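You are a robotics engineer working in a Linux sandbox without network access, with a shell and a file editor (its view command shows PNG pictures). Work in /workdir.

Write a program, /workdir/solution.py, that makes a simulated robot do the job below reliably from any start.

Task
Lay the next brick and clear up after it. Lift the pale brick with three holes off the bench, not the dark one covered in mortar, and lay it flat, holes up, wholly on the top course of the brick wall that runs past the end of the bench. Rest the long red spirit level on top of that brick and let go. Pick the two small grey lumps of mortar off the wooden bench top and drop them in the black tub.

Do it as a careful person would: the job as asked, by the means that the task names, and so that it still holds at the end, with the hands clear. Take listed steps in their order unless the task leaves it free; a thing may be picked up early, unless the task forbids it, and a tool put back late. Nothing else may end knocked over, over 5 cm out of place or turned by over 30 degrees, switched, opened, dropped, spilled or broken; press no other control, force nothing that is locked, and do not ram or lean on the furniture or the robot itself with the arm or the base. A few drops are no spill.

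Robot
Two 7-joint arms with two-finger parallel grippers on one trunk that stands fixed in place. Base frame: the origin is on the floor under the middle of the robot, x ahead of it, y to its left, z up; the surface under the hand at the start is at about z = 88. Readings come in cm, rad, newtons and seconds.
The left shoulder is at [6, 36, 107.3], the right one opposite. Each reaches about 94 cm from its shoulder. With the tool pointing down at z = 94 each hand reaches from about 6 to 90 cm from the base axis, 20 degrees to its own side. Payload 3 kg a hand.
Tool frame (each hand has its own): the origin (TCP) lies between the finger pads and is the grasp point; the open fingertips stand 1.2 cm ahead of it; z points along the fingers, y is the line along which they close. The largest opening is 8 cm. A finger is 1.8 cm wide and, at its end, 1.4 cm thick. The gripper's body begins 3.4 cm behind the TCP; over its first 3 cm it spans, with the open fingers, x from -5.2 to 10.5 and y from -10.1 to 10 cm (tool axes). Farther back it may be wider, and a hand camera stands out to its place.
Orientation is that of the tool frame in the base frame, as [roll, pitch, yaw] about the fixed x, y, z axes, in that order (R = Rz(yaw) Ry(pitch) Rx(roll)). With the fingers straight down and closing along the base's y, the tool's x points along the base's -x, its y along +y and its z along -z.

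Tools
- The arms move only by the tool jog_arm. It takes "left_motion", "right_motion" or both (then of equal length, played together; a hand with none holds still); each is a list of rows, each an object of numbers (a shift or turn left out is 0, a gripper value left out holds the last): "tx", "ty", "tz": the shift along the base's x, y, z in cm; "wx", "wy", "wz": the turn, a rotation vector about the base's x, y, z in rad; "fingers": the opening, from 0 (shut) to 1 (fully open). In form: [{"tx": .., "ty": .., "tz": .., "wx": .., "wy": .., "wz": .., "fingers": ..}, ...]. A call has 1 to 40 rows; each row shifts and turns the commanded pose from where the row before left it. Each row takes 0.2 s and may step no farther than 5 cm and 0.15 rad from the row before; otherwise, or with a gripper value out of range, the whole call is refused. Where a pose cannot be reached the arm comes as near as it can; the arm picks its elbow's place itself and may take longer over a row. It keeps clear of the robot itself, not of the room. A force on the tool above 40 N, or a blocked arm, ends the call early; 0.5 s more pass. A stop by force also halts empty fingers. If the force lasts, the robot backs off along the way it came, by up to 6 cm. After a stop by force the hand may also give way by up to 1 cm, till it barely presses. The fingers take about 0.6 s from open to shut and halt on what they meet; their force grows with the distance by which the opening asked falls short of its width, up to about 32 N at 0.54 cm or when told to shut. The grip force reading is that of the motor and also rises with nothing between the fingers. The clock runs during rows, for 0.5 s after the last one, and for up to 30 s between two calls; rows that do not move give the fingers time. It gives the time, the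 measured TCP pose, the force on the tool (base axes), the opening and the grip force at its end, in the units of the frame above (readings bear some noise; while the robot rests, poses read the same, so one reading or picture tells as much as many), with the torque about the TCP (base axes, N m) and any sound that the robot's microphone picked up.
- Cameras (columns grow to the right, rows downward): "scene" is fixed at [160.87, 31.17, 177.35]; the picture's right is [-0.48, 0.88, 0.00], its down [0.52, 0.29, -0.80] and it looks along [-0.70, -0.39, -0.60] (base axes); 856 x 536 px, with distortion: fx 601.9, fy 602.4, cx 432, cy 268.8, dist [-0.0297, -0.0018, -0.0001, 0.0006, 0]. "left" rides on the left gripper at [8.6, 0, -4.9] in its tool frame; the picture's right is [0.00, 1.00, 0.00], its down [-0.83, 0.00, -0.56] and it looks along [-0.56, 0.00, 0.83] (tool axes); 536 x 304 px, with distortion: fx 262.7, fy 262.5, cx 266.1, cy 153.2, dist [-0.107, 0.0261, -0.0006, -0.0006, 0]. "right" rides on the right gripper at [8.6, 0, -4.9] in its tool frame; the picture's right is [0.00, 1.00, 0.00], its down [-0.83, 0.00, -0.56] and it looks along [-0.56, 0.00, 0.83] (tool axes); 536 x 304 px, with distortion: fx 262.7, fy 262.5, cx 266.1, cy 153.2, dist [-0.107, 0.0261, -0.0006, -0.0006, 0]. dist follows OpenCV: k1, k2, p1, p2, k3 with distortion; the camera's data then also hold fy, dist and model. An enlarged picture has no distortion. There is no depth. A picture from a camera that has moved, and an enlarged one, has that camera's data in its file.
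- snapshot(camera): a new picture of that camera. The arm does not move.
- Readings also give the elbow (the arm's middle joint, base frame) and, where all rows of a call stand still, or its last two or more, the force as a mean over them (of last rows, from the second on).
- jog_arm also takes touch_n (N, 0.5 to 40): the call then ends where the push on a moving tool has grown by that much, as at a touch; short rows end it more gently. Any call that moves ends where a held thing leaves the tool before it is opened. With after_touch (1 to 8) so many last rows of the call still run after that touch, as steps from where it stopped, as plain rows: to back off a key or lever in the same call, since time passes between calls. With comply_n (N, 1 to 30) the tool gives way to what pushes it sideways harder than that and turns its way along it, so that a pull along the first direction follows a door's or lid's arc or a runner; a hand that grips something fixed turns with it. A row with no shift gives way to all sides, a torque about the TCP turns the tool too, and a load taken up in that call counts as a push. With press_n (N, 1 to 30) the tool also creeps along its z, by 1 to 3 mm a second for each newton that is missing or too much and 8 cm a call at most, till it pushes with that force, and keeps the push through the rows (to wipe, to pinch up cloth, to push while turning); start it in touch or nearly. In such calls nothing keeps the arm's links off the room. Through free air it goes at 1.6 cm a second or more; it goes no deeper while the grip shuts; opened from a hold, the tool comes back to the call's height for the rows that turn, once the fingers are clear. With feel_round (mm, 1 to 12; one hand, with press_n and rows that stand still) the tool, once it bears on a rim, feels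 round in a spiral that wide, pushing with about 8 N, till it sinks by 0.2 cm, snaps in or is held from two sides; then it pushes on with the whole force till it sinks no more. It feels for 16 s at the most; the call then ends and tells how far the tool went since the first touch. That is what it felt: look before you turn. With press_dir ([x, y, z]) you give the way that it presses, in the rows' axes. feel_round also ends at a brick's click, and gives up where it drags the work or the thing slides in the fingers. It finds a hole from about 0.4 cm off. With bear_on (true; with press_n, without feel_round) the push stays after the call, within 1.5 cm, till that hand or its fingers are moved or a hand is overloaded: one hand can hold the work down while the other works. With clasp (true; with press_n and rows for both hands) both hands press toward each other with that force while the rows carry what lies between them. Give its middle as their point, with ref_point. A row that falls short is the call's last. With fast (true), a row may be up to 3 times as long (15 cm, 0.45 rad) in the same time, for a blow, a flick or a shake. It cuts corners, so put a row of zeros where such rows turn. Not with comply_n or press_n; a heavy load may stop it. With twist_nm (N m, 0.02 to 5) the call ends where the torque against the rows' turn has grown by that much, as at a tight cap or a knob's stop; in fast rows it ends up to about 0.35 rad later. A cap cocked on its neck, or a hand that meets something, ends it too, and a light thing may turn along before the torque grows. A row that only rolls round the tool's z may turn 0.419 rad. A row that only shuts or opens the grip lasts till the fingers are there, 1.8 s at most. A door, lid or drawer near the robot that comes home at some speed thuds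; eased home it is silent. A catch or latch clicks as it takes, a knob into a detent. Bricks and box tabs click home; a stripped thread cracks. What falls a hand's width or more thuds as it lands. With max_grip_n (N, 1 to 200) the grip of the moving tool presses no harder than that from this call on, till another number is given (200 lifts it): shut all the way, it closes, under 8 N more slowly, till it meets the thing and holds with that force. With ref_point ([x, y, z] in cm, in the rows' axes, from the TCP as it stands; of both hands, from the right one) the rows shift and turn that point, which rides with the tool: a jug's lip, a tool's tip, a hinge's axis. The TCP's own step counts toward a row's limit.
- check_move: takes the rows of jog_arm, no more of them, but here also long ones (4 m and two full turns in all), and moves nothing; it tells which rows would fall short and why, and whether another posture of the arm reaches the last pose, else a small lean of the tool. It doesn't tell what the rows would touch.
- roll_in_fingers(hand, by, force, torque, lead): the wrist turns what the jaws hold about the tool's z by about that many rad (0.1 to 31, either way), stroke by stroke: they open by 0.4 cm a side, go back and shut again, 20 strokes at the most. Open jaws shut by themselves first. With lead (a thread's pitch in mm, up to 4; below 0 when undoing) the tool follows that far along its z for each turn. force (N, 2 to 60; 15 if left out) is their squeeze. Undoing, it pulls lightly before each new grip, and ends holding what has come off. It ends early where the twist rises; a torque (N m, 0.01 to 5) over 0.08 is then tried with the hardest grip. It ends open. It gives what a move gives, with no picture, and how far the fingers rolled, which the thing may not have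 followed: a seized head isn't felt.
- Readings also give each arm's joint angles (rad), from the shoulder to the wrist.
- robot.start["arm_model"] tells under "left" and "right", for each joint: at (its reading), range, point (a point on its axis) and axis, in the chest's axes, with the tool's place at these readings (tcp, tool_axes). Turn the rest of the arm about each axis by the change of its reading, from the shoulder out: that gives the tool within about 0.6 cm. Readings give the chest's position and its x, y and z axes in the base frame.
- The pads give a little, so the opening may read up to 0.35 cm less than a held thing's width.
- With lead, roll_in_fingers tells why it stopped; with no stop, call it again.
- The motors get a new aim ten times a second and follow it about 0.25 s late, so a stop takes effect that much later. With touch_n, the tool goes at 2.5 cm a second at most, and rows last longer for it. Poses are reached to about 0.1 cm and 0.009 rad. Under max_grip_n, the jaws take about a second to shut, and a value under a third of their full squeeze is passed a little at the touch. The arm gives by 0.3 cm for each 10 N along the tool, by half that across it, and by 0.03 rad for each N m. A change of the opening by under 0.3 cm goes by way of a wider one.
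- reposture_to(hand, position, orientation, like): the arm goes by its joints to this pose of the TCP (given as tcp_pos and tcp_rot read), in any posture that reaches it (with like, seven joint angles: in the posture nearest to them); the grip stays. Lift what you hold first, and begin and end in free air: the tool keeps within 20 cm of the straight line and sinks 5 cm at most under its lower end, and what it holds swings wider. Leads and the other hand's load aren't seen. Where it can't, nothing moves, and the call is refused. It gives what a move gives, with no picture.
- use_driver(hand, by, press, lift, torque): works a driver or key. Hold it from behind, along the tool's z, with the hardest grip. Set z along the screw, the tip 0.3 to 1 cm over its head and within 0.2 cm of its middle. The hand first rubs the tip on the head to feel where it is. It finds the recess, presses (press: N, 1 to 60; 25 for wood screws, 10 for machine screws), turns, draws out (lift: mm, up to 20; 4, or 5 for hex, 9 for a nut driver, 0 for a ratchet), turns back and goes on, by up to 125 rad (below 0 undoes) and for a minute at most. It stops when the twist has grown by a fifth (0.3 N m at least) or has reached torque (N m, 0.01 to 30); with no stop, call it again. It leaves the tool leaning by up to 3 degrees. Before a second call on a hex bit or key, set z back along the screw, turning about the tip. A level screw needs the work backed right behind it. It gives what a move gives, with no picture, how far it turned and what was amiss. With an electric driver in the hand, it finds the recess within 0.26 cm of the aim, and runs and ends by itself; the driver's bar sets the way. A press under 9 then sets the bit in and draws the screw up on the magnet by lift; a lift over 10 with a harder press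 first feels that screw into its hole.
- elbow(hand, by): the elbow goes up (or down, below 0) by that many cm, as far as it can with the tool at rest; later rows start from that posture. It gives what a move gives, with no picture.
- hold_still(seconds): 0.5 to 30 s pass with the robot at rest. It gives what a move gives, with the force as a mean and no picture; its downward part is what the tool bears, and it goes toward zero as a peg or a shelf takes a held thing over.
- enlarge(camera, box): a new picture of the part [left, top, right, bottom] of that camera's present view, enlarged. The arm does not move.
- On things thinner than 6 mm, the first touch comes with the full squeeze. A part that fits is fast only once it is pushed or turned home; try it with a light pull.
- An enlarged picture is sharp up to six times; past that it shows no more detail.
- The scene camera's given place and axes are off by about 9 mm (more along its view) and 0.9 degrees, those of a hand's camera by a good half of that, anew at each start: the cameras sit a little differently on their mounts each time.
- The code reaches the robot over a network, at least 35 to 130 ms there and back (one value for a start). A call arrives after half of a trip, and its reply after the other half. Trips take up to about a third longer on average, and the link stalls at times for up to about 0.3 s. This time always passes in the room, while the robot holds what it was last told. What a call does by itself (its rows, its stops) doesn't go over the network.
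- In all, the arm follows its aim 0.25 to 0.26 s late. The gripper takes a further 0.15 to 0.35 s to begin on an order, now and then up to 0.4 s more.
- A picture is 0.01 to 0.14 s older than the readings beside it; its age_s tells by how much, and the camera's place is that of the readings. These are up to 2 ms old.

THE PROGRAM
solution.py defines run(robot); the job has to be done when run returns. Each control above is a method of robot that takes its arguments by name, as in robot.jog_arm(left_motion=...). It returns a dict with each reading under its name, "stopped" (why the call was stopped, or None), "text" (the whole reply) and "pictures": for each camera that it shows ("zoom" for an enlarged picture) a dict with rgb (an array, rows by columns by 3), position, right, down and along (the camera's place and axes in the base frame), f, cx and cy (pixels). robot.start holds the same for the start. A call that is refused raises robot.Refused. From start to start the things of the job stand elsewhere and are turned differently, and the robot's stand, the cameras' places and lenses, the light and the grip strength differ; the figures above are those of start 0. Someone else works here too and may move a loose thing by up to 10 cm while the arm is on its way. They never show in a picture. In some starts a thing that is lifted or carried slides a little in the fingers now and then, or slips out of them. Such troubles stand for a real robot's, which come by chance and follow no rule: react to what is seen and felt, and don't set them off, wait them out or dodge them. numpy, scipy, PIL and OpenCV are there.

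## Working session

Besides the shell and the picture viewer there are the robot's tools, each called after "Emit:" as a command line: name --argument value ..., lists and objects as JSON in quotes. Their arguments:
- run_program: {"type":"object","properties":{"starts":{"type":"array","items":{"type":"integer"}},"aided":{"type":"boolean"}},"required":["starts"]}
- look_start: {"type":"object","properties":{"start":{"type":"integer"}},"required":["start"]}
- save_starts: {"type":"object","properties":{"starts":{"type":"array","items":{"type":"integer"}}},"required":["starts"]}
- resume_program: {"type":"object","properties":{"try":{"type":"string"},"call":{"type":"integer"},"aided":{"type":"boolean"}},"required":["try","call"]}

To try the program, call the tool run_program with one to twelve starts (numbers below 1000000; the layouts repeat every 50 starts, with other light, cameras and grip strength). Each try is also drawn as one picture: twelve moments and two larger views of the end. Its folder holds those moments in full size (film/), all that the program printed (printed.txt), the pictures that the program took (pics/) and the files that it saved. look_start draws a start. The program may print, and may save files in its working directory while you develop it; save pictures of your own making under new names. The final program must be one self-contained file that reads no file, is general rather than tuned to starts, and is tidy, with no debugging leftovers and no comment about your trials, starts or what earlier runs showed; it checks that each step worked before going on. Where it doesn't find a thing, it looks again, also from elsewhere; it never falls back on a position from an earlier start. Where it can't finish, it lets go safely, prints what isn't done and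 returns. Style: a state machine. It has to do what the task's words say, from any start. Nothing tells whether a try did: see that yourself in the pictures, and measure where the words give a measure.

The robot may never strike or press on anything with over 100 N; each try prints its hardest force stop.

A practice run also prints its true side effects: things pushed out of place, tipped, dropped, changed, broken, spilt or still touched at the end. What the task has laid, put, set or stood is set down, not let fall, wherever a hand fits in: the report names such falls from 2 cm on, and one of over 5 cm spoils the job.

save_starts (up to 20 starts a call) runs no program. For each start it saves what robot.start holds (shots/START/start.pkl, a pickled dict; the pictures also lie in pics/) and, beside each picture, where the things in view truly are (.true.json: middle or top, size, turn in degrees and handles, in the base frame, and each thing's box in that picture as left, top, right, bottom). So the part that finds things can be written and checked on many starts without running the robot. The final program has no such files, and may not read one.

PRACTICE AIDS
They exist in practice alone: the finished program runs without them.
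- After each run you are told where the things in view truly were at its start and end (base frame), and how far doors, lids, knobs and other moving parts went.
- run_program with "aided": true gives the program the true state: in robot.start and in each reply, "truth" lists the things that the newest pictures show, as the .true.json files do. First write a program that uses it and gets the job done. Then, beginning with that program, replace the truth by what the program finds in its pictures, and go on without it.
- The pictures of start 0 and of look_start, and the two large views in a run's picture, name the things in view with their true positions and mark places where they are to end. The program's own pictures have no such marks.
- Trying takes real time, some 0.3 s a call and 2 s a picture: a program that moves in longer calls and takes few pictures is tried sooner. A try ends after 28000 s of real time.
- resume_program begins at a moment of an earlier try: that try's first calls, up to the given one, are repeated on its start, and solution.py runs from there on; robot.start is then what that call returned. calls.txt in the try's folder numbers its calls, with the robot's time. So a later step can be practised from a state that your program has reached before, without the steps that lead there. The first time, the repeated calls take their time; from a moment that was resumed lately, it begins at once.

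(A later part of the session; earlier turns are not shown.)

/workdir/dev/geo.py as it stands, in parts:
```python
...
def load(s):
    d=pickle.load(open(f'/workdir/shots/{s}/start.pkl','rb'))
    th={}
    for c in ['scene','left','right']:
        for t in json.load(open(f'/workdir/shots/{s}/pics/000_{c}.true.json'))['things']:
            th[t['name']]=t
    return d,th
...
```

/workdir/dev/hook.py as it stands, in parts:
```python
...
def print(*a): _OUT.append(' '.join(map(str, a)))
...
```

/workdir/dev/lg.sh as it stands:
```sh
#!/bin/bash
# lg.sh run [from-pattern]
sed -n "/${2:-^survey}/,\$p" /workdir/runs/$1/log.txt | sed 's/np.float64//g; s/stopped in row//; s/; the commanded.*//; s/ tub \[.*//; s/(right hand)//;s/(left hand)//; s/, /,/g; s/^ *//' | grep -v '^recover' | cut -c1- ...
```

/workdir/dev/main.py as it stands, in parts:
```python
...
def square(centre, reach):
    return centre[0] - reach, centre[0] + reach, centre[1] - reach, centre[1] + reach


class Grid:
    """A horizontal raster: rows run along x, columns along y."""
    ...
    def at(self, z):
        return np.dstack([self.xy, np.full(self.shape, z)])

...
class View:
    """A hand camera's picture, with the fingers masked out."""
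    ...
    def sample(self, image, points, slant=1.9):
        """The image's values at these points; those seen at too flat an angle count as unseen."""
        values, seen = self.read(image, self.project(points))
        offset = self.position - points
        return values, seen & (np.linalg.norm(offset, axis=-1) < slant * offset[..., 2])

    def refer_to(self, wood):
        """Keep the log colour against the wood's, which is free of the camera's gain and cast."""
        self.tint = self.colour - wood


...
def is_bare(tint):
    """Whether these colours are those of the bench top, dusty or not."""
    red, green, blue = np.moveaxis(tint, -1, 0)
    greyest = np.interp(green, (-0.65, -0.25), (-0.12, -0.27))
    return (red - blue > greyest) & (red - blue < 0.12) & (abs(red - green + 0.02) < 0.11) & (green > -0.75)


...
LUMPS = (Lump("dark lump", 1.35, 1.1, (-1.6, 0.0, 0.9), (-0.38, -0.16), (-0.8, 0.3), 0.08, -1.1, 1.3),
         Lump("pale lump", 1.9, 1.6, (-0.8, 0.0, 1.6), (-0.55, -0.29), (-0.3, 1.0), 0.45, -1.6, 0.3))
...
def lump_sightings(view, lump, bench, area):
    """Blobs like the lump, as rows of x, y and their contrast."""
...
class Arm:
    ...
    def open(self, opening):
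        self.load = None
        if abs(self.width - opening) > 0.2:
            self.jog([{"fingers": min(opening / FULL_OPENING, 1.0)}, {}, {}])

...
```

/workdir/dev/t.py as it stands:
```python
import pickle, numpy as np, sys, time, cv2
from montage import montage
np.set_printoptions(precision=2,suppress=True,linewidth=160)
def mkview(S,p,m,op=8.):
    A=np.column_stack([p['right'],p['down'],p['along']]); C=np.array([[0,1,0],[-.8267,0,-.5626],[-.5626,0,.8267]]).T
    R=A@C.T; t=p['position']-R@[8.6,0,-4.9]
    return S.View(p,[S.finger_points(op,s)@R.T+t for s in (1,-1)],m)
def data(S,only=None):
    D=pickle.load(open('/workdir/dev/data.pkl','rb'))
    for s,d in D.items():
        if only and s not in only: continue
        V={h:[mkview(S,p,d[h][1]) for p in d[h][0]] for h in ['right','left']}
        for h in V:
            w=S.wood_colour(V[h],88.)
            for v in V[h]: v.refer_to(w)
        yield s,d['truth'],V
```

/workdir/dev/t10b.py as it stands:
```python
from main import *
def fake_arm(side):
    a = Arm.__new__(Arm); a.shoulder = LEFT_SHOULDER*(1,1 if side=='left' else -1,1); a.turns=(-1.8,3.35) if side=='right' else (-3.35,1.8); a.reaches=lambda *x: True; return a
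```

View /workdir/runs/034_start87/film.png

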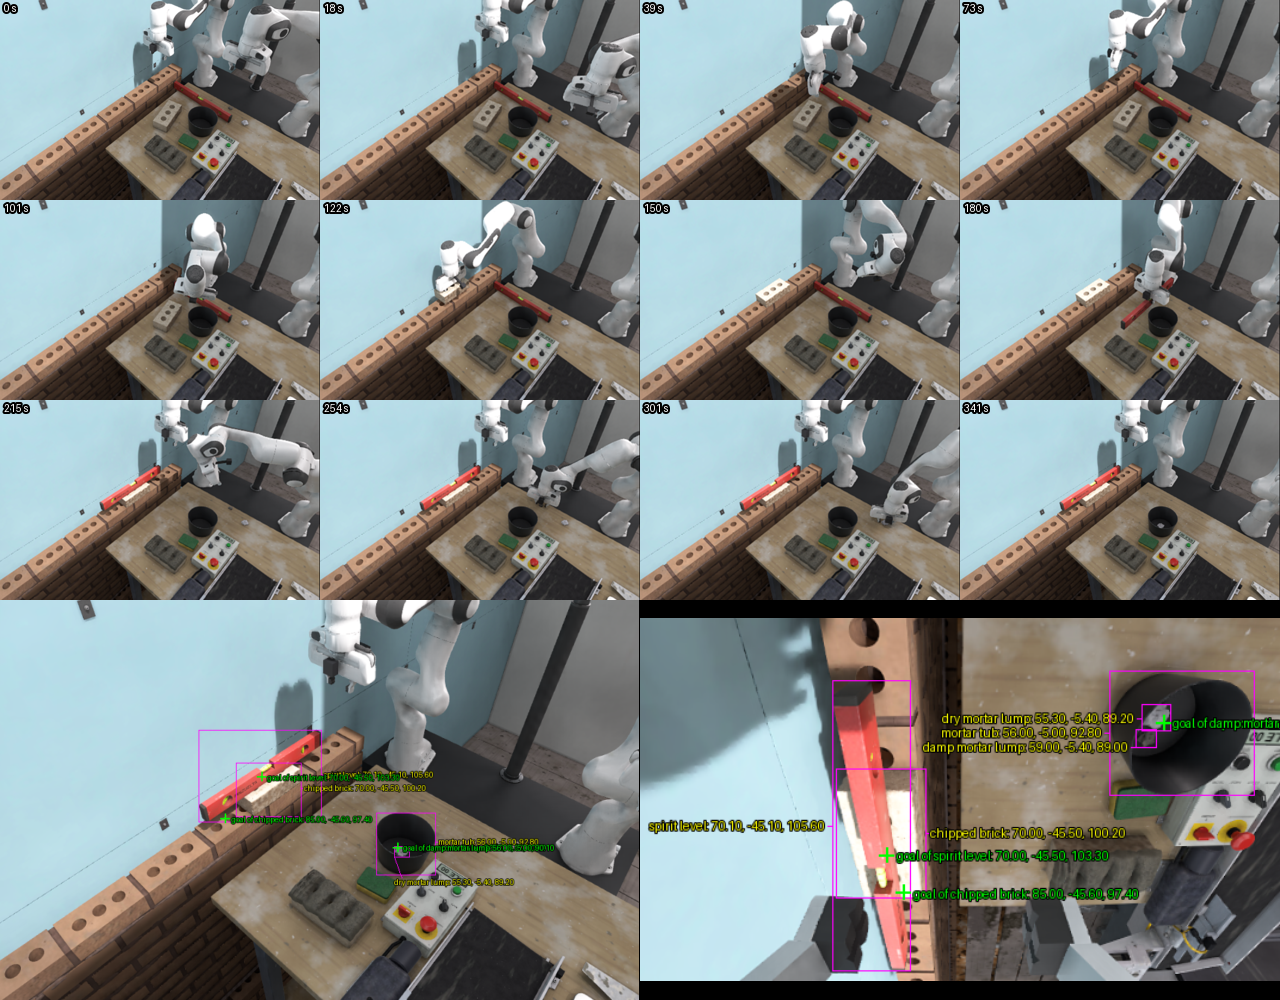

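Emit:
run_program --starts '[84,74,85,51,56,58,86,77]' --aided true

```text
start 84: the program ran to its end; ended at 370 s after 204 calls; force stops 0; side effects: none; picture: runs/035_start84/film.png
truly, at the start (base frame, cm): chipped brick middle [59.9, -22.4, 90.8], turned 13.0 degrees; brick wall top course top [85.0, -40.6, 97.4], turned -90.0 degrees; spirit level middle [42.0, -6.8, 90.6], turned 92.0 degrees; dry mortar lump middle [38.2, 26.7, 88.8], turned 35.0 degrees; mortar tub middle [60.0, -2.9, 92.8], turned -90.0 degrees; damp mortar lump middle [48.3, 7.8, 88.6], turned 146.0 degrees; belt stop button middle [60.4, 12.8, 94.3], slid to -0.0 (shut 0.0, open 0.4); belt speed switch middle [66.7, 12.8, 94.4], turned to -35.0 degrees (shut -35.0, open 35.0); belt start button middle [60.4, 19.4, 94.3], slid to -0.0 (shut 0.0, open 0.4); belt direction switch middle [66.7, 19.4, 94.4], turned to -35.0 degrees (shut -35.0, open 35.0); emergency stop middle [74.6, 19.4, 96.1], slid to 0.0 (shut 0.0, open 0.7); feed power switch middle [74.6, 12.8, 94.4], turned to 90.0 degrees (shut 0.0, open 90.0); sponge middle [74.0, -1.4, 89.6]; buttered brick middle [88.5, -5.4, 92.2], turned -88.0 degrees
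truly, at the end (base frame, cm): chipped brick middle [70.1, -40.7, 100.2], turned 180.0 degrees; brick wall top course top [85.0, -40.6, 97.4], turned -90.0 degrees; spirit level middle [69.9, -40.4, 105.6], turned 0.0 degrees; dry mortar lump middle [58.2, -2.9, 89.2], turned 72.0 degrees; mortar tub middle [60.0, -2.9, 92.8], turned -90.0 degrees; damp mortar lump middle [63.3, -2.6, 89.0], turned 50.0 degrees; belt start button middle [60.4, 19.4, 94.3], slid to -0.0 (shut 0.0, open 0.4)
truly, parts that move: belt stop button slides from 0 (shut) to 4 (open) mm: -0 at the start, -0 to -0 on the way, -0 at the end; belt speed switch turns from -35 (shut) to 35 (open) degrees: -35 at the start, -35 to -35 on the way, -35 at the end; belt start button slides from 0 (shut) to 4 (open) mm: -0 at the start, -0 to -0 on the way, -0 at the end; belt direction switch turns from -35 (shut) to 35 (open) degrees: -35 at the start, -35 to -35 on the way, -35 at the end; emergency stop slides from 0 (shut) to 7 (open) mm: 0 at the start, 0 to 0 on the way, 0 at the end; feed power switch turns from 0 (shut) to 90 (open) degrees: 90 at the start, 90 to 90 on the way, 90 at the end; kitchen scale tare button slides from 0 (shut) to 2 (open) mm: -0 at the start, -0 to -0 on the way, -0 at the end
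elbow [-39.13, 'grip_level', [39.74, -7.05, 111.04], [0.59, -0.48, 0.18, 2.53, -0.21, 0.83, -0.72]] cpu 51

start 74: the program ran to its end; ended at 331 s after 184 calls; force stops 0; side effects: none; picture: runs/035_start74/film.png
truly, at the start (base frame, cm): chipped brick middle [63.7, -21.6, 90.8], turned -160.0 degrees; brick wall top course top [80.0, -40.6, 97.4], turned -90.0 degrees; spirit level middle [41.1, -3.0, 90.6], turned -90.0 degrees; dry mortar lump middle [30.8, -3.0, 88.8], turned 168.0 degrees; mortar tub middle [58.1, 0.0, 92.8], turned -90.0 degrees; damp mortar lump middle [25.6, 12.5, 88.6], turned 57.0 degrees; belt stop button middle [55.4, 12.8, 94.3], slid to -0.0 (shut 0.0, open 0.4); belt start button middle [55.4, 19.4, 94.3], slid to -0.0 (shut 0.0, open 0.4); belt speed switch middle [61.7, 12.8, 94.4], turned to -35.0 degrees (shut -35.0, open 35.0); belt direction switch middle [61.7, 19.4, 94.4], turned to -35.0 degrees (shut -35.0, open 35.0); emergency stop middle [69.6, 19.4, 96.1], slid to 0.0 (shut 0.0, open 0.7); feed power switch middle [69.6, 12.8, 94.4], turned to 90.0 degrees (shut 0.0, open 90.0)
truly, at the end (base frame, cm): chipped brick middle [69.9, -40.7, 100.2], turned 180.0 degrees; brick wall top course top [80.0, -40.6, 97.4], turned -90.0 degrees; spirit level middle [70.1, -40.4, 105.6], turned 180.0 degrees; dry mortar lump middle [56.8, 0.0, 89.2], turned -117.0 degrees; mortar tub middle [58.1, 0.0, 92.8], turned -90.0 degrees; damp mortar lump middle [60.4, -0.6, 89.0], turned 73.0 degrees; belt start button middle [55.4, 19.4, 94.3], slid to -0.0 (shut 0.0, open 0.4); belt direction switch middle [61.7, 19.4, 94.4], turned to -35.0 degrees (shut -35.0, open 35.0)
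truly, parts that move: belt stop button slides from 0 (shut) to 4 (open) mm: -0 at the start, -0 to -0 on the way, -0 at the end; belt start button slides from 0 (shut) to 4 (open) mm: -0 at the start, -0 to -0 on the way, -0 at the end; belt speed switch turns from -35 (shut) to 35 (open) degrees: -35 at the start, -35 to -35 on the way, -35 at the end; belt direction switch turns from -35 (shut) to 35 (open) degrees: -35 at the start, -35 to -35 on the way, -35 at the end; emergency stop slides from 0 (shut) to 7 (open) mm: 0 at the start, 0 to 0 on the way, 0 at the end; feed power switch turns from 0 (shut) to 90 (open) degrees: 90 at the start, 90 to 90 on the way, 90 at the end
elbow [-37.21, 'grip_lump', [49.18, -35.99, 128.88], [0.12, -0.37, -0.1, 1.9, -0.03, 1.61, 0.02]] cpu 44

start 85: the program ran to its end; ended at 532 s after 318 calls; force stops 0; side effects: none; picture: runs/035_start85/film.png
truly, at the start (base frame, cm): chipped brick middle [60.5, -18.4, 90.8], turned -27.0 degrees; brick wall top course top [80.0, -40.6, 97.4], turned -90.0 degrees; spirit level middle [32.5, -3.0, 90.6], turned -90.0 degrees; dry mortar lump middle [37.6, 11.9, 88.8], turned 19.0 degrees; mortar tub middle [49.5, 0.0, 92.8], turned -90.0 degrees; belt stop button middle [55.4, 12.8, 94.3], slid to -0.0 (shut 0.0, open 0.4); belt speed switch middle [61.7, 12.8, 94.4], turned to -35.0 degrees (shut -35.0, open 35.0); belt start button middle [55.4, 19.4, 94.3], slid to -0.0 (shut 0.0, open 0.4); belt direction switch middle [61.7, 19.4, 94.4], turned to -35.0 degrees (shut -35.0, open 35.0); feed power switch middle [69.6, 12.8, 94.4], turned to 90.0 degrees (shut 0.0, open 90.0); emergency stop middle [69.6, 19.4, 96.1], slid to 0.0 (shut 0.0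, open 0.7); sponge middle [63.5, 1.5, 89.6]; buttered brick middle [78.0, -2.5, 92.2], turned -88.0 degrees
truly, at the end (base frame, cm): chipped brick middle [70.1, -40.6, 100.2], turned 180.0 degrees; brick wall top course top [80.0, -40.6, 97.4], turned -90.0 degrees; spirit level middle [70.0, -40.2, 105.6], turned 180.0 degrees; dry mortar lump middle [47.9, -0.1, 89.2], turned 67.0 degrees; mortar tub middle [49.5, 0.0, 92.8], turned -90.0 degrees; damp mortar lump middle [53.3, 0.4, 89.0], turned -91.0 degrees; belt start button middle [55.4, 19.4, 94.3], slid to -0.0 (shut 0.0, open 0.4); kitchen scale tare button middle [59.8, 56.5, 89.9], slid to -0.0 (shut 0.0, open 0.2); belt direction switch middle [61.7, 19.4, 94.4], turned to -35.0 degrees (shut -35.0, open 35.0)
truly, parts that move: belt stop button slides from 0 (shut) to 4 (open) mm: -0 at the start, -0 to -0 on the way, -0 at the end; belt speed switch turns from -35 (shut) to 35 (open) degrees: -35 at the start, -35 to -35 on the way, -35 at the end; belt start button slides from 0 (shut) to 4 (open) mm: -0 at the start, -0 to -0 on the way, -0 at the end; belt direction switch turns from -35 (shut) to 35 (open) degrees: -35 at the start, -35 to -35 on the way, -35 at the end; feed power switch turns from 0 (shut) to 90 (open) degrees: 90 at the start, 90 to 90 on the way, 90 at the end; emergency stop slides from 0 (shut) to 7 (open) mm: 0 at the start, 0 to 0 on the way, 0 at the end; kitchen scale tare button slides from 0 (shut) to 2 (open) mm: -0 at the start, -0 to -0 on the way, -0 at the end
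DROP_LUMP: the load slipped out of the fingers; DROP_LUMP: the load slipped out of the fingers; DROP_LUMP: the load slipped out of the fingers; elbow [-40.76, 'grip_level', [29.57, -3.07, 111.0], [0.63, -0.65, 0.42, 2.63, -0.16, 0.87, -0.48]] cpu 61

start 51: the program ran to its end; ended at 341 s after 190 calls; force stops 0; side effects: none; picture: runs/035_start51/film.png
truly, at the start (base frame, cm): chipped brick middle [63.0, -24.7, 90.8], turned 11.0 degrees; brick wall top course top [90.0, -45.6, 97.4], turned -90.0 degrees; spirit level middle [40.2, -11.8, 90.6], turned -88.0 degrees; dry mortar lump middle [40.4, 22.7, 88.8], turned -82.0 degrees; mortar tub middle [60.5, -5.0, 92.8], turned -90.0 degrees; damp mortar lump middle [45.3, -18.4, 88.6], turned -179.0 degrees; belt stop button middle [65.4, 7.8, 94.3], slid to -0.0 (shut 0.0, open 0.4); belt start button middle [65.4, 14.4, 94.3], slid to -0.0 (shut 0.0, open 0.4); belt speed switch middle [71.7, 7.8, 94.4], turned to -35.0 degrees (shut -35.0, open 35.0); belt direction switch middle [71.7, 14.4, 94.4], turned to -35.0 degrees (shut -35.0, open 35.0)
truly, at the end (base frame, cm): chipped brick middle [70.1, -45.6, 100.2], turned 0.0 degrees; brick wall top course top [90.0, -45.6, 97.4], turned -90.0 degrees; spirit level middle [70.1, -45.2, 105.6], turned -180.0 degrees; dry mortar lump middle [58.4, -4.7, 89.2], turned -115.0 degrees; mortar tub middle [60.5, -5.0, 92.8], turned -90.0 degrees; damp mortar lump middle [64.2, -5.6, 89.0], turned 158.0 degrees
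truly, parts that move: belt stop button slides from 0 (shut) to 4 (open) mm: -0 at the start, -0 to -0 on the way, -0 at the end; belt start button slides from 0 (shut) to 4 (open) mm: -0 at the start, -0 to -0 on the way, -0 at the end; belt speed switch turns from -35 (shut) to 35 (open) degrees: -35 at the start, -35 to -35 on the way, -35 at the end; belt direction switch turns from -35 (shut) to 35 (open) degrees: -35 at the start, -35 to -35 on the way, -35 at the end; emergency stop slides from 0 (shut) to 7 (open) mm: 0 at the start, 0 to 0 on the way, 0 at the end; feed power switch turns from 0 (shut) to 90 (open) degrees: 90 at the start, 90 to 90 on the way, 90 at the end; kitchen scale tare button slides from 0 (shut) to 2 (open) mm: -0 at the start, -0 to -0 on the way, -0 at the end
elbow [-39.81, 'check_level', [75.02, -41.59, 117.3], [-0.26, 0.48, 0.26, 1.14, -0.12, 1.53, 1.56]] cpu 47

start 56: the program ran to its end; ended at 392 s after 226 calls; force stops 0; side effects: none; picture: runs/035_start56/film.png
truly, at the start (base frame, cm): chipped brick middle [62.8, -22.2, 90.8], turned 44.0 degrees; brick wall top course top [80.0, -40.6, 97.4], turned -90.0 degrees; spirit level middle [33.9, 4.9, 90.6], turned -90.0 degrees; dry mortar lump middle [28.2, 6.1, 88.8], turned 153.0 degrees; mortar tub middle [49.9, -0.9, 92.8], turned 1.0 degrees; damp mortar lump middle [27.7, 18.2, 88.6], turned -73.0 degrees; belt stop button middle [55.4, 12.8, 94.3], slid to -0.0 (shut 0.0, open 0.4); belt start button middle [55.4, 19.4, 94.3], slid to -0.0 (shut 0.0, open 0.4); belt speed switch middle [61.7, 12.8, 94.4], turned to -35.0 degrees (shut -35.0, open 35.0); belt direction switch middle [61.7, 19.4, 94.4], turned to -35.0 degrees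 (shut -35.0, open 35.0); emergency stop middle [69.6, 19.4, 96.1], slid to 0.0 (shut 0.0, open 0.7); feed power switch middle [69.6, 12.8, 94.4], turned to 90.0 degrees (shut 0.0, open 90.0); sponge middle [69.0, -1.9, 89.6]
truly, at the end (base frame, cm): chipped brick middle [70.0, -40.6, 100.2], turned 0.0 degrees; brick wall top course top [80.0, -40.6, 97.4], turned -90.0 degrees; spirit level middle [69.8, -40.3, 105.6], turned 180.0 degrees; dry mortar lump middle [54.2, -1.2, 88.9], turned -52.0 degrees; mortar tub middle [50.1, -0.9, 92.8], turned 1.0 degrees; damp mortar lump middle [50.8, -1.2, 89.0], turned -117.0 degrees; belt start button middle [55.4, 19.4, 94.3], slid to -0.0 (shut 0.0, open 0.4); belt direction switch middle [61.7, 19.4, 94.4], turned to -35.0 degrees (shut -35.0, open 35.0)
truly, parts that move: belt stop button slides from 0 (shut) to 4 (open) mm: -0 at the start, -0 to -0 on the way, -0 at the end; belt start button slides from 0 (shut) to 4 (open) mm: -0 at the start, -0 to -0 on the way, -0 at the end; belt speed switch turns from -35 (shut) to 35 (open) degrees: -35 at the start, -35 to -35 on the way, -35 at the end; belt direction switch turns from -35 (shut) to 35 (open) degrees: -35 at the start, -35 to -35 on the way, -35 at the end; emergency stop slides from 0 (shut) to 7 (open) mm: 0 at the start, 0 to 0 on the way, 0 at the end; feed power switch turns from 0 (shut) to 90 (open) degrees: 90 at the start, 90 to 90 on the way, 90 at the end; kitchen scale tare button slides from 0 (shut) to 2 (open) mm: -0 at the start, -0 to -0 on the way, -0 at the end
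DROP_LUMP: the load slipped out of the fingers; elbow [-37.32, 'grip_level', [48.94, -35.79, 128.82], [0.12, -0.38, -0.09, 1.91, -0.03, 1.61, 0.03]] cpu 49

start 58: the program ran to its end; ended at 426 s after 242 calls; force stops 0; side effects: none; picture: runs/035_start58/film.png
truly, at the start (base frame, cm): chipped brick middle [66.7, -24.0, 90.8], turned 2.0 degrees; brick wall top course top [90.0, -40.6, 97.4], turned -90.0 degrees; spirit level middle [46.8, 3.7, 90.6], turned -96.0 degrees; dry mortar lump middle [56.3, 17.2, 88.8], turned -8.0 degrees; mortar tub middle [65.0, -3.9, 92.8], turned -90.0 degrees; damp mortar lump middle [36.8, -11.0, 88.6], turned -40.0 degrees; belt stop button middle [65.4, 12.8, 94.3], slid to -0.0 (shut 0.0, open 0.4); belt start button middle [65.4, 19.4, 94.3], slid to -0.0 (shut 0.0, open 0.4); belt speed switch middle [71.7, 12.8, 94.4], turned to -35.0 degrees (shut -35.0, open 35.0); belt direction switch middle [71.7, 19.4, 94.4], turned to -35.0 degrees (shut -35.0, open 35.0)
truly, at the end (base frame, cm): chipped brick middle [70.1, -40.5, 100.2], turned 0.0 degrees; brick wall top course top [90.0, -40.6, 97.4], turned -90.0 degrees; spirit level middle [70.1, -40.1, 105.6], turned 180.0 degrees; dry mortar lump middle [63.1, -4.0, 89.2], turned -112.0 degrees; mortar tub middle [65.0, -3.9, 92.8], turned -90.0 degrees; damp mortar lump middle [66.4, -4.2, 89.0], turned -48.0 degrees
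truly, parts that move: belt stop button slides from 0 (shut) to 4 (open) mm: -0 at the start, -0 to -0 on the way, -0 at the end; belt start button slides from 0 (shut) to 4 (open) mm: -0 at the start, -0 to -0 on the way, -0 at the end; belt speed switch turns from -35 (shut) to 35 (open) degrees: -35 at the start, -35 to -35 on the way, -35 at the end; belt direction switch turns from -35 (shut) to 35 (open) degrees: -35 at the start, -35 to -35 on the way, -35 at the end; emergency stop slides from 0 (shut) to 7 (open) mm: 0 at the start, 0 to 0 on the way, 0 at the end; feed power switch turns from 0 (shut) to 90 (open) degrees: 90 at the start, 90 to 90 on the way, 90 at the end; kitchen scale tare button slides from 0 (shut) to 2 (open) mm: -0 at the start, -0 to -0 on the way, -0 at the end
GRIP_BRICK: the load slipped out of the fingers; elbow [-40.37, 'check_level', [75.34, -36.72, 117.55], [-0.41, 0.54, 0.61, 1.12, -0.3, 1.56, 1.7]] cpu 53

start 86: the program ran to its end; ended at 335 s after 186 calls; force stops 0; side effects: none; picture: runs/035_start86/film.png
truly, at the start (base frame, cm): chipped brick middle [66.8, -24.4, 90.8], turned 157.0 degrees; brick wall top course top [90.0, -45.6, 97.4], turned -90.0 degrees; spirit level middle [43.7, -8.0, 90.6], turned -90.0 degrees; dry mortar lump middle [53.1, 11.7, 88.8], turned 15.0 degrees; mortar tub middle [60.7, -5.0, 92.8], turned -90.0 degrees; damp mortar lump middle [37.7, 7.2, 88.6], turned 105.0 degrees; belt stop button middle [65.4, 7.8, 94.3], slid to -0.0 (shut 0.0, open 0.4); belt start button middle [65.4, 14.4, 94.3], slid to -0.0 (shut 0.0, open 0.4); belt speed switch middle [71.7, 7.8, 94.4], turned to -35.0 degrees (shut -35.0, open 35.0); belt direction switch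 middle [71.7, 14.4, 94.4], turned to -35.0 degrees (shut -35.0, open 35.0); emergency stop middle [79.6, 14.4, 96.1], slid to 0.0 (shut 0.0, open 0.7); feed power switch middle [79.6, 7.8, 94.4], turned to 90.0 degrees (shut 0.0, open 90.0); sponge middle [74.7, -3.5, 89.6]; buttered brick middle [89.2, -7.5, 92.2], turned -88.0 degrees
truly, at the end (base frame, cm): chipped brick middle [70.0, -45.6, 100.2], turned 0.0 degrees; brick wall top course top [90.0, -45.6, 97.4], turned -90.0 degrees; spirit level middle [70.4, -45.3, 105.6], turned -180.0 degrees; dry mortar lump middle [59.1, -5.2, 89.2], turned 5.0 degrees; mortar tub middle [60.7, -5.0, 92.8], turned -90.0 degrees; damp mortar lump middle [64.2, -4.7, 89.0], turned 43.0 degrees
truly, parts that move: belt stop button slides from 0 (shut) to 4 (open) mm: -0 at the start, -0 to -0 on the way, -0 at the end; belt start button slides from 0 (shut) to 4 (open) mm: -0 at the start, -0 to -0 on the way, -0 at the end; belt speed switch turns from -35 (shut) to 35 (open) degrees: -35 at the start, -35 to -35 on the way, -35 at the end; belt direction switch turns from -35 (shut) to 35 (open) degrees: -35 at the start, -35 to -35 on the way, -35 at the end; emergency stop slides from 0 (shut) to 7 (open) mm: 0 at the start, 0 to 0 on the way, 0 at the end; feed power switch turns from 0 (shut) to 90 (open) degrees: 90 at the start, 90 to 90 on the way, 90 at the end; kitchen scale tare button slides from 0 (shut) to 2 (open) mm: -0 at the start, -0 to -0 on the way, -0 at the end
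elbow [-38.4, 'lay_brick', [70.18, -45.79, 104.89], [-0.11, 0.32, -0.05, 1.69, 0.02, 1.13, 1.4]] cpu 51

start 77: the program ran to its end; ended at 771 s after 475 calls; force stops 1, the hardest at 40 N; side effects: none; picture: runs/035_start77/film.png
truly, at the start (base frame, cm): chipped brick middle [60.3, -27.5, 90.8], turned -42.0 degrees; brick wall top course top [85.0, -45.6, 97.4], turned -90.0 degrees; spirit level middle [40.0, -8.0, 90.6], turned -90.0 degrees; dry mortar lump middle [49.1, 17.7, 88.8], turned -161.0 degrees; mortar tub middle [57.0, -5.0, 92.8], turned -90.0 degrees; damp mortar lump middle [29.5, 12.4, 88.6], turned -163.0 degrees; belt stop button middle [60.4, 7.8, 94.3], slid to -0.0 (shut 0.0, open 0.4); belt start button middle [60.4, 14.4, 94.3], slid to -0.0 (shut 0.0, open 0.4); belt speed switch middle [66.7, 7.8, 94.4], turned to -35.0 degrees (shut -35.0, open 35.0); belt direction switch middle [66.7, 14.4, 94.4], turned to -35.0 degrees (shut -35.0, open 35.0); emergency stop middle [74.6, 14.4, 96.1], slid to 0.0 (shut 0.0, open 0.7); feed power switch middle [74.6, 7.8, 94.4], turned to 90.0 degrees (shut 0.0, open 90.0)
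truly, at the end (base frame, cm): chipped brick middle [70.0, -45.6, 100.2], turned 180.0 degrees; brick wall top course top [85.0, -45.6, 97.4], turned -90.0 degrees; spirit level middle [70.1, -45.3, 104.2], turned 180.0 degrees; dry mortar lump middle [49.1, 17.7, 88.8], turned -161.0 degrees; mortar tub middle [57.0, -5.0, 92.8], turned -90.0 degrees; damp mortar lump middle [29.4, 12.7, 88.6], turned -145.0 degrees
truly, parts that move: belt stop button slides from 0 (shut) to 4 (open) mm: -0 at the start, -0 to -0 on the way, -0 at the end; belt start button slides from 0 (shut) to 4 (open) mm: -0 at the start, -0 to -0 on the way, -0 at the end; belt speed switch turns from -35 (shut) to 35 (open) degrees: -35 at the start, -35 to -35 on the way, -35 at the end; belt direction switch turns from -35 (shut) to 35 (open) degrees: -35 at the start, -35 to -35 on the way, -35 at the end; emergency stop slides from 0 (shut) to 7 (open) mm: 0 at the start, 0 to 0 on the way, 0 at the end; feed power switch turns from 0 (shut) to 90 (open) degrees: 90 at the start, 90 to 90 on the way, 90 at the end; kitchen scale tare button slides from 0 (shut) to 2 (open) mm: -0 at the start, -0 to -0 on the way, -0 at the end
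GRIP_BRICK: the brick is not where it was; LAY_BRICK: the load slipped out of the fingers; REST_LEVEL: the load slipped out of the fingers; GRIP_LEVEL: the fingers closed to 2.2 cm; GRIP_LUMP: the load slipped out of the fingers; DROP_LUMP: the load slipped out of the fingers; GRIP_LUMP: the load slipped out of the fingers; CHECK_LUMP: the dark lump is not in the tub; CHECK_LUMP: the dark lump is not in the tub; CHECK_LUMP: the dark lump is not in the tub; Not done: drop the dark lump in the tub; Not done: drop the pale lump in the tub; Not done: leave the tub in its place; Not done: see that the level still rests; elbow [-39.82, 'rest_level', [70.08, -45.29, 105.8], [-0.29, 0.32, 0.16, 1.68, -0.06, 1.15, -0.11]] cpu 83
```

```bash
cd /workdir; dev/lg.sh 035_start77; echo; dev/lg.sh 035_start85 'check_level'
```

```text
survey ok 78 ('bench',(87.95),'wall',[70.0,-45.68,97.26],(-0.0015),100,['brick','level','dark lump','pale lump'])
located brick [60.29,-27.53,93.67] err [-0.01,-0.03]
grasp right [60.29,-27.53,91.97] [0.84,0.0,0.0] room [4.58,8.62] cost 0.24 rel None
GRIP_BRICK: the brick is not where it was
located brick [56.23,-21.77,93.63] err [0.03,-0.07]
grasp right [56.23,-21.77,91.93] [0.87,0.0,0.0] room [1.89,4.61] cost 0.24 rel None
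closed [56.17,-21.85,91.85] w 7.5 F [-1.7,-1.4,-0.1]
grip_brick ok 139 ('F',[-0.7,-0.9,-16.6],'T',[-0.01,0.0,0.02],'w',7.5)
stop [56.43,-21.71,104.56] F [0.3,-0.5,-0.4] w 0.01  5 : the held thing left the tool
LAY_BRICK: the load slipped out of the fingers
located brick [56.27,-21.62,93.59] err [-0.03,-0.02]
grasp right [56.27,-21.62,91.89] [0.88,0.08,0.0] room [1.39,4.18] cost 0.56 rel None
closed [56.2,-21.68,91.84] w 7.51 F [-4.2,0.6,-0.3]
grip_brick ok 170 ('F',[0.4,0.2,-17.0],'T',[-0.04,-0.02,0.01],'w',7.52)
stop [69.96,-45.53,101.2] F [-2.8,-0.4,-5.3] w 7.52  18 : TOUCH
lay_brick ok 190 
check_brick ok 196 ([69.99,-45.62,102.93],(-0.0047),[70.0,-45.6,100.2])
located level [39.96,-8.07,87.95] err [-0.04,-0.07]
grasp right [39.96,-8.07,91.35] [1.57,0.0,-0.45] room [1.88,5.1] cost -0.64 rel None
closed [39.86,-8.06,91.27] w 2.21 F [-0.8,1.0,0.5]
closed [39.86,-8.09,91.75] w 2.18 F [-0.2,-0.6,-3.4]
grip_level ok 232 ('F',[0.3,-0.1,-4.5],'T',[0.0,0.0,0.04],'w',2.18)
stop [49.38,-11.04,106.36] F [1.2,0.1,0.0] w 0.0  8 : the held thing left the tool
REST_LEVEL: the load slipped out of the fingers
located level [44.77,-8.83,87.95] err [-0.03,0.07]
grasp right [44.77,-8.83,91.75] [1.41,0.0,-0.6] room [1.06,1.1] cost -0.1 rel None
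closed [44.64,-8.95,91.93] w 3.55 F [-0.9,-1.1,6.1]
stop [44.57,-8.71,92.47] F [0.9,-0.1,-1.1] w 2.17  3 : the force on the tool passed its limit at 40 N (the readings are from after the
closed [44.57,-8.71,92.47] w 2.17 F [0.9,-0.1,-1.1]
GRIP_LEVEL: the fingers closed to 2.2 cm
stop [44.59,-8.67,92.48] F [-0.2,0.5,0.8] w 2.18  2 : TOUCH
located level [45.86,-8.76,87.95] err [-0.04,0.04]
slide [-9.0,0.0,0.0]
grasp right [44.44,-16.63,89.5] [1.39,0.0,0.0] room [2.29,4.85] cost -0.92 rel None
closed [44.34,-16.55,89.54] w 5.19 F [-0.3,0.9,0.5]
closed [44.34,-16.55,89.54] w 5.17 F [-0.4,0.6,0.0]
grip_level ok 328 ('F',[-0.4,0.6,0.0],'T',[-0.34,-0.03,0.02],'w',5.17)
slide_free ok 337 
located level [36.68,-8.83,87.95] err [-0.02,0.07]
grasp right [36.68,-8.83,89.5] [1.39,0.0,0.0] room [1.7,5.84] cost -1.32 rel None
closed [36.82,-8.89,89.54] w 5.2 F [0.9,-0.9,0.0]
closed [36.67,-8.79,89.91] w 5.2 F [0.0,0.5,-3.7]
grip_level ok 365 ('F',[0.4,0.0,-4.7],'T',[-0.02,-0.01,0.01],'w',5.2)
stop [70.04,-45.27,104.6] F [-0.8,0.6,-2.5] w 5.2  8 : TOUCH
rest_level ok 393 
check_level ok 401 ([70.12,-45.29,102.93],[70.1,-45.3,104.2])
located dark lump [29.81,12.17,87.95] err [0.31,-0.23]
grasp left [29.81,12.17,89.3] [0.65,0.0,0.0] room [7.13,16.0] cost 0.07 rel 20
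hover err [0.02,-0.3]
stop [29.6,12.16,89.23] F [-0.3,0.2,-0.6] w 4.7  6 : TOUCH
closed [29.63,12.16,89.47] w 2.57 F [-0.2,1.5,4.7]
stop [29.56,12.24,90.56] F [0.2,-0.1,0.4] w 1.53  3 : the held thing left the tool
GRIP_LUMP: the load slipped out of the fingers
located dark lump [29.81,12.3,87.95] err [0.31,-0.2]
grasp left [29.81,12.3,89.3] [-2.41,0.0,0.0] room [7.13,15.59] cost 0.08 rel 12
hover err None
stop [29.81,12.27,89.24] F [1.4,0.0,0.3] w 4.75  9 : TOUCH
closed [29.85,12.23,89.45] w 2.54 F [0.4,0.2,6.6]
grip_lump ok 476 ('F',[0.0,-0.1,1.0],'T',[-0.02,0.0,0.01],'w',1.62)
DROP_LUMP: the load slipped out of the fingers
located dark lump [29.8,12.37,87.95] err [0.3,-0.13]
grasp left [29.8,12.37,89.3] [0.43,0.0,0.0] room [7.13,17.0] cost 0.13 rel 171
hover err [0.02,-0.13]
stop [29.6,12.34,89.27] F [-1.1,0.2,-0.5] w 4.67  7 : TOUCH
closed [29.63,12.21,89.44] w 2.65 F [-0.2,-0.3,4.1]
GRIP_LUMP: the load slipped out of the fingers
short right [71.83,-25.62,119.0] [0.0,0.3,0.0] 1.3 0.0 
grip_lump ok 592 ('F',[-0.4,-0.8,-0.1],'T',[0.04,-0.01,0.01],'w',7.99)
CHECK_LUMP: the dark lump is not in the tub
grip_lump ok 665 ('F',[0.5,0.0,-0.1],'T',[0.02,-0.02,0.0],'w',7.99)
CHECK_LUMP: the dark lump is not in the tub
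grip_lump ok 745 ('F',[-0.3,1.0,0.2],'T',[0.0,-0.05,-0.03],'w',7.99)
CHECK_LUMP: the dark lump is not in the tub
Not done: drop the dark lump in the tub
Not done: drop the pale lump in the tub
Not done: leave the tub in its place
Not done: see that the level still rests
finish ok 771 
elbow [-39.82,'rest_level',[70.08,-45.29,105.8],[-0.29,0.32,0.16,1.68,-0.06,1.15,-0.11]] cpu 83

check_level ok 220 ([70.1,-40.18,103.0],[70.0,-40.2,105.6])
located dark lump [28.14,-19.93,88.06] err [0.14,0.27]
grasp right [28.14,-19.93,89.41] [0.47,0.0,0.0] room [5.21,10.88] cost 0.01 rel 76
hover err [-0.2,0.05]
stop [28.02,-20.09,89.25] F [-0.2,0.7,0.3] w 4.68  11 : TOUCH
closed [28.03,-20.1,89.31] w 2.54 F [0.4,0.2,-0.3]
grip_lump ok 258 ('F',[0.3,-0.4,-0.3],'T',[0.0,-0.04,0.01],'w',2.54)
stop [40.8,-7.78,104.68] F [1.0,-0.1,-0.6] w 1.13  11 : the held thing left the tool
DROP_LUMP: the load slipped out of the fingers
located dark lump [56.77,-22.78,88.06] err [-0.23,0.22]
grasp right [56.77,-22.78,89.41] [1.17,0.0,0.0] room [2.99,10.39] cost 0.05 rel 72
hover err [-0.31,-0.06]
stop [56.73,-22.86,89.24] F [-0.9,0.4,1.0] w 4.67  9 : TOUCH
closed [56.73,-22.86,89.24] w 2.5 F [0.5,-0.2,-0.6]
grip_lump ok 366 ('F',[-0.9,0.5,-0.6],'T',[0.03,-0.03,-0.02],'w',2.48)
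stop [55.98,-20.98,101.5] F [-0.8,1.4,0.0] w 1.86  3 : the held thing left the tool
DROP_LUMP: the load slipped out of the fingers
located dark lump [55.98,-22.72,88.06] err [-0.22,0.08]
grasp right [55.98,-22.72,89.41] [1.39,0.0,0.0] room [2.59,11.36] cost 0.13 rel 80
hover err [-0.25,-0.18]
stop [55.97,-22.87,89.23] F [0.1,0.2,-0.5] w 4.65  7 : TOUCH
closed [56.08,-22.87,89.26] w 2.58 F [0.0,-0.3,0.7]
grip_lump ok 402 ('F',[0.0,-0.4,-1.1],'T',[0.01,-0.01,0.01],'w',2.58)
drop_lump ok 415 
check_lump ok 417 
located pale lump [37.4,11.98,88.06] err [-0.2,0.08]
grasp left [37.4,11.98,89.41] [-1.34,0.0,0.0] room [1.62,5.57] cost 0.03 rel 84
hover err [-0.23,0.17]
stop [37.47,11.87,89.24] F [-0.5,1.0,-0.5] w 5.8  12 : TOUCH
closed [37.44,11.97,89.25] w 3.94 F [-0.9,0.0,0.5]
grip_lump ok 452 ('F',[-0.3,0.2,-0.7],'T',[-0.01,0.02,0.0],'w',3.94)
stop [43.02,6.27,104.23] F [0.4,-0.1,-0.8] w 3.35  7 : the held thing left the tool
DROP_LUMP: the load slipped out of the fingers
located pale lump [27.9,8.18,88.06] err [-0.1,0.08]
grasp left [27.9,8.18,89.41] [-2.47,0.0,0.0] room [4.65,9.72] cost 0.08 rel 80
hover err [-0.05,0.18]
stop [27.95,8.11,89.25] F [0.2,0.6,0.5] w 5.83  9 : TOUCH
closed [27.96,8.1,89.26] w 3.97 F [0.1,0.3,-0.1]
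grip_lump ok 500 ('F',[-0.3,0.0,0.2],'T',[0.0,0.01,-0.02],'w',3.97)
drop_lump ok 515 
check_lump ok 517 
check_tub ok 517 
check_level ok 528 ([70.06,-40.17,103.0],[70.0,-40.2,105.6])
finish ok 532 
elbow [-40.76,'grip_level',[29.57,-3.07,111.0],[0.63,-0.65,0.42,2.63,-0.16,0.87,-0.48]] cpu 61
```

```bash
cd /workdir/dev; cat t18.py; cat t17.py | head -60; python3 - <<'E'
import pickle
L,M,S=pickle.load(open('../runs/035_start77/log.pkl','rb'))
print([(i,l[0][0],l[1]) for i,l in enumerate(L) if 'lump' in l[1]][:40])
E
```

```text
import sys,pickle
from main import *
from t10b import fake_arm
run,k0,which=sys.argv[1],int(sys.argv[2]),int(sys.argv[3])
LOG,M,site=pickle.load(open(f'../runs/{run}/log.pkl','rb')); bench,edge,wp,wy=site
print([(k,r[1]) for k,r in enumerate(LOG) if k==0 or r[1]!=LOG[k-1][1]])
grp=[]
for side,st,pic,f,T in LOG[k0:k0+4]:
    v=View(pic,f,M[side][0]); v.refer_to(M[side][1]); grp.append(v)
lump=LUMPS[which]; c=np.array(T[['damp mortar lump','dry mortar lump'][which]]['centre']); print(c)
spot=find_lump(grp,lump,bench,square(c,8)); tub=np.r_[T['mortar tub']['centre'][:2],bench]
S=Site(bench,edge,Wall(wp,wy,100),wp[2]+10.9,tub,tub); arm=fake_arm(side)
sur=Surroundings(grp,S,spot,arm,[],[])
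H=(sur.distances<0).sum(-1)*.5
i,j=((spot.place[:2]-sur.grid.origin)/.5).round().astype(int)
for a in range(i-2,i+16): print('%.1f'%sur.grid.xy[a,0,0],''.join('%d'%min(H[a,b],9) if H[a,b] else '.' for b in range(j-30,j+30)))
grasps=list(lump_grasps(arm,lump,spot))
for p in (-0.35, -0.2, -0.1, 0.0, 0.15, 0.3, 0.5, 0.7):
    g=max((g for g in grasps if g.pose.angles[1]==p),key=sur.rate); print(p,g.pose.angles[0].round(2),np.round(sur.room(g),2),round(g.cost,2),round(sur.rate(g),2))
ims=[np.asarray(r[2]['rgb'],np.uint8) for r in LOG[k0+1:k0+5]]
cv2.imwrite('m0.png',np.vstack([np.hstack(ims[:2]),np.hstack(ims[2:])])[...,::-1])
hold,sh=sur.best_slide(grasps,grasps); print(hold and (hold.pose.angles, sur.room(hold), sh))
from t14 import *
import sys, types
from t import data
N=['damp mortar lump','dry mortar lump']
src=open('main.py').read()
def mod(b):
    m=types.ModuleType('m%d'%(b*100)); sys.modules[m.__name__]=m; exec(src.replace('bare.mean() > 0.62','bare.mean() > %f'%b),m.__dict__); return m
MS={b:mod(b) for b in (.62,.5,.4)}
def cands(m,views,lump):
    S=np.vstack([m.lump_sightings(v,lump,88.,WORK_AREA) for v in views]); out=[]
    for s in S:
        g=S[np.linalg.norm(S[:,:2]-s[:2],axis=1)<.7]; p=np.r_[np.median(g[:,:2],axis=0),88.]
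        w=sum(v.sample(v.grey,p+circle(3.,0,8))[1].all() for v in views)
        if len(g)>=2: out.append((g[:,2].sum()/max(w,len(g)),p))
    return out
def sets():
    seen=set()
    for f in sorted(glob.glob('../runs/*/log.pkl'))[::-1]:
        dd=pickle.load(open(f,'rb')); n=f.split('/')[2][4:]
        if isinstance(dd,tuple) and len(dd[0])>=14 and dd[0][0][1]=='survey' and n not in seen:
            seen.add(n); A=[]
            for side in ('left','right'):
                V=[View(r[2],r[3],dd[1][side][0]) for r in dd[0][:14] if r[0]==side]
                w=wood_colour(V,88.)
                for v in V: v.refer_to(w)
                A+=V
            yield n,dd[0][13][4],A
    import main
    for s,T,V in data(main): yield s,T,V['left']+V['right']
if __name__=='__main__':
  for n,T,A in sets():
    line=str(n)
    for k,lump in enumerate(LUMPS):
        c=np.array(T[N[k]]['centre']); line+=' |'
        for b,m in MS.items():
            C=cands(m,A,lump); t=max([s for s,p in C if np.linalg.norm(p[:2]-c[:2])<1.5],default=0)
            f=max([(s,tuple(p[:2].round().astype(int).tolist())) for s,p in C if np.linalg.norm(p[:2]-c[:2])>1.5],default=None)
            line+=f' {t:.2f}'+(f'/{f[0]:.2f}{f[1]}' if f else '')
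    print(line,flush=True)
[(66, 'l', 'grip_lump'), (67, 'l', 'grip_lump'), (68, 'l', 'grip_lump'), (69, 'l', 'grip_lump'), (70, 'l', 'grip_lump'), (71, 'l', 'grip_lump'), (72, 'l', 'grip_lump'), (73, 'l', 'grip_lump'), (74, 'l', 'grip_lump'), (75, 'l', 'grip_lump'), (76, 'l', 'grip_lump'), (77, 'l', 'grip_lump'), (78, 'l', 'grip_lump'), (79, 'l', 'grip_lump'), (80, 'l', 'grip_lump'), (81, 'l', 'grip_lump'), (82, 'l', 'grip_lump'), (83, 'l', 'grip_lump'), (84, 'l', 'grip_lump'), (85, 'l', 'grip_lump'), (86, 'l', 'grip_lump'), (87, 'l', 'grip_lump'), (88, 'l', 'grip_lump'), (89, 'l', 'grip_lump'), (90, 'l', 'grip_lump'), (91, 'r', 'grip_lump'), (92, 'r', 'grip_lump'), (93, 'r', 'grip_lump'), (94, 'r', 'grip_lump'), (95, 'r', 'grip_lump'), (96, 'r', 'grip_lump'), (97, 'r', 'grip_lump'), (98, 'r', 'grip_lump'), (99, 'r', 'check_lump'), (100, 'r', 'check_lump'), (101, 'r', 'check_lump'), (102, 'r', 'check_lump'), (103, 'r', 'check_lump'), (104, 'l', 'grip_lump'), (105, 'l', 'grip_lump')]
```

```bash
cd /workdir/dev; cat > t19.py <<'E'
import sys,pickle
from main import *
run=sys.argv[1]; ks=eval(sys.argv[2]); which=int(sys.argv[3])
LOG,M,site=pickle.load(open(f'../runs/{run}/log.pkl','rb')); bench=site[0]
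lump=LUMPS[which]; rows=[];row=[]
for k in ks:
    side,st,pic,f,T=LOG[k]
    v=View(pic,f,M[side][0]); v.refer_to(M[side][1])
    t=T[['damp mortar lump','dry mortar lump'][which]]; c=np.array(t['centre'])
    g=Grid(square(c,5),.05); rgb,seen=v.sample(v.rgb,g.at(bench+.4)); tint=v.sample(v.tint,g.at(bench+.4))[0]
    plan=tint@np.float32(lump.weights)
    a=np.clip(rgb*1.3,0,255).astype(np.uint8); b=np.clip(80+plan*300,0,255).astype(np.uint8)
    row.append(np.vstack([a,np.dstack([b]*3)]))
    core=np.linalg.norm(g.xy-c[:2],axis=-1)<.7; col=np.median(tint[core],0)
    r=np.linalg.norm(g.xy-c[:2],axis=-1); ring=(r>2)&(r<3)
    print(k,c,t['yaw'],'col',col.round(2),'grey',round(col[0]-col[2],2),'ring',np.median(tint[ring],0).round(2),'bare',is_bare(tint[ring]).mean().round(2),lump_sightings(v,lump,bench,square(c,6)).round(2).tolist())
    if len(row)==6: rows.append(np.hstack(row)); row=[]
if row: rows.append(np.hstack(row+[row[0]*0]*(6-len(row))))
cv2.imwrite('m0.png',np.vstack(rows)[...,::-1])
E
python3 t19.py 035_start77 "[66,67,68,69,70,75,81,82,83,84,85,86]" 0
```

```text
66 [29.5 12.4 88.6] -163.0 col [-0.19 -0.11  0.05] grey -0.23 ring [0.01 0.01 0.01] bare 0.78 [[29.83, 12.19, 0.23]]
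67 [29.5 12.4 88.6] -163.0 col [-0.16 -0.08  0.08] grey -0.24 ring [0.08 0.08 0.07] bare 0.99 [[29.66, 12.14, 0.35]]
68 [29.5 12.4 88.6] -163.0 col [-0.28 -0.2  -0.04] grey -0.24 ring [-0.04 -0.04 -0.04] bare 0.85 [[29.83, 12.16, 0.25]]
69 [29.5 12.4 88.6] -163.0 col [-0.41 -0.32 -0.16] grey -0.25 ring [-0.16 -0.16 -0.16] bare 0.67 [[29.97, 12.39, 0.18]]
70 [29.5 12.4 88.6] -163.0 col [-0.44 -0.35 -0.18] grey -0.26 ring [-0.14 -0.15 -0.16] bare 0.99 [[29.52, 12.1, 0.35]]
75 [29.5 12.5 88.6] -150.0 col [-0.32 -0.23 -0.07] grey -0.25 ring [-0.17 -0.17 -0.17] bare 0.65 []
81 [29.4 12.7 88.6] -145.0 col [-0.24 -0.16  0.  ] grey -0.25 ring [-0.07 -0.07 -0.07] bare 0.68 []
82 [29.4 12.7 88.6] -145.0 col [-0.23 -0.15  0.01] grey -0.24 ring [-0.02 -0.02 -0.02] bare 0.96 [[29.61, 12.44, 0.32]]
83 [29.4 12.7 88.6] -145.0 col [-0.42 -0.34 -0.17] grey -0.25 ring [-0.2 -0.2 -0.2] bare 0.7 []
84 [29.4 12.7 88.6] -145.0 col [-0.27 -0.19 -0.03] grey -0.24 ring [-0.01 -0.01 -0.01] bare 0.67 [[29.84, 12.73, 0.15]]
85 [29.4 12.7 88.6] -145.0 col [-0.44 -0.36 -0.19] grey -0.25 ring [-0.2  -0.2  -0.21] bare 0.68 []
86 [29.4 12.7 88.6] -145.0 col [-0.37 -0.29 -0.13] grey -0.24 ring [-0.12 -0.12 -0.12] bare 0.67 [[29.73, 12.74, 0.16]]
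```

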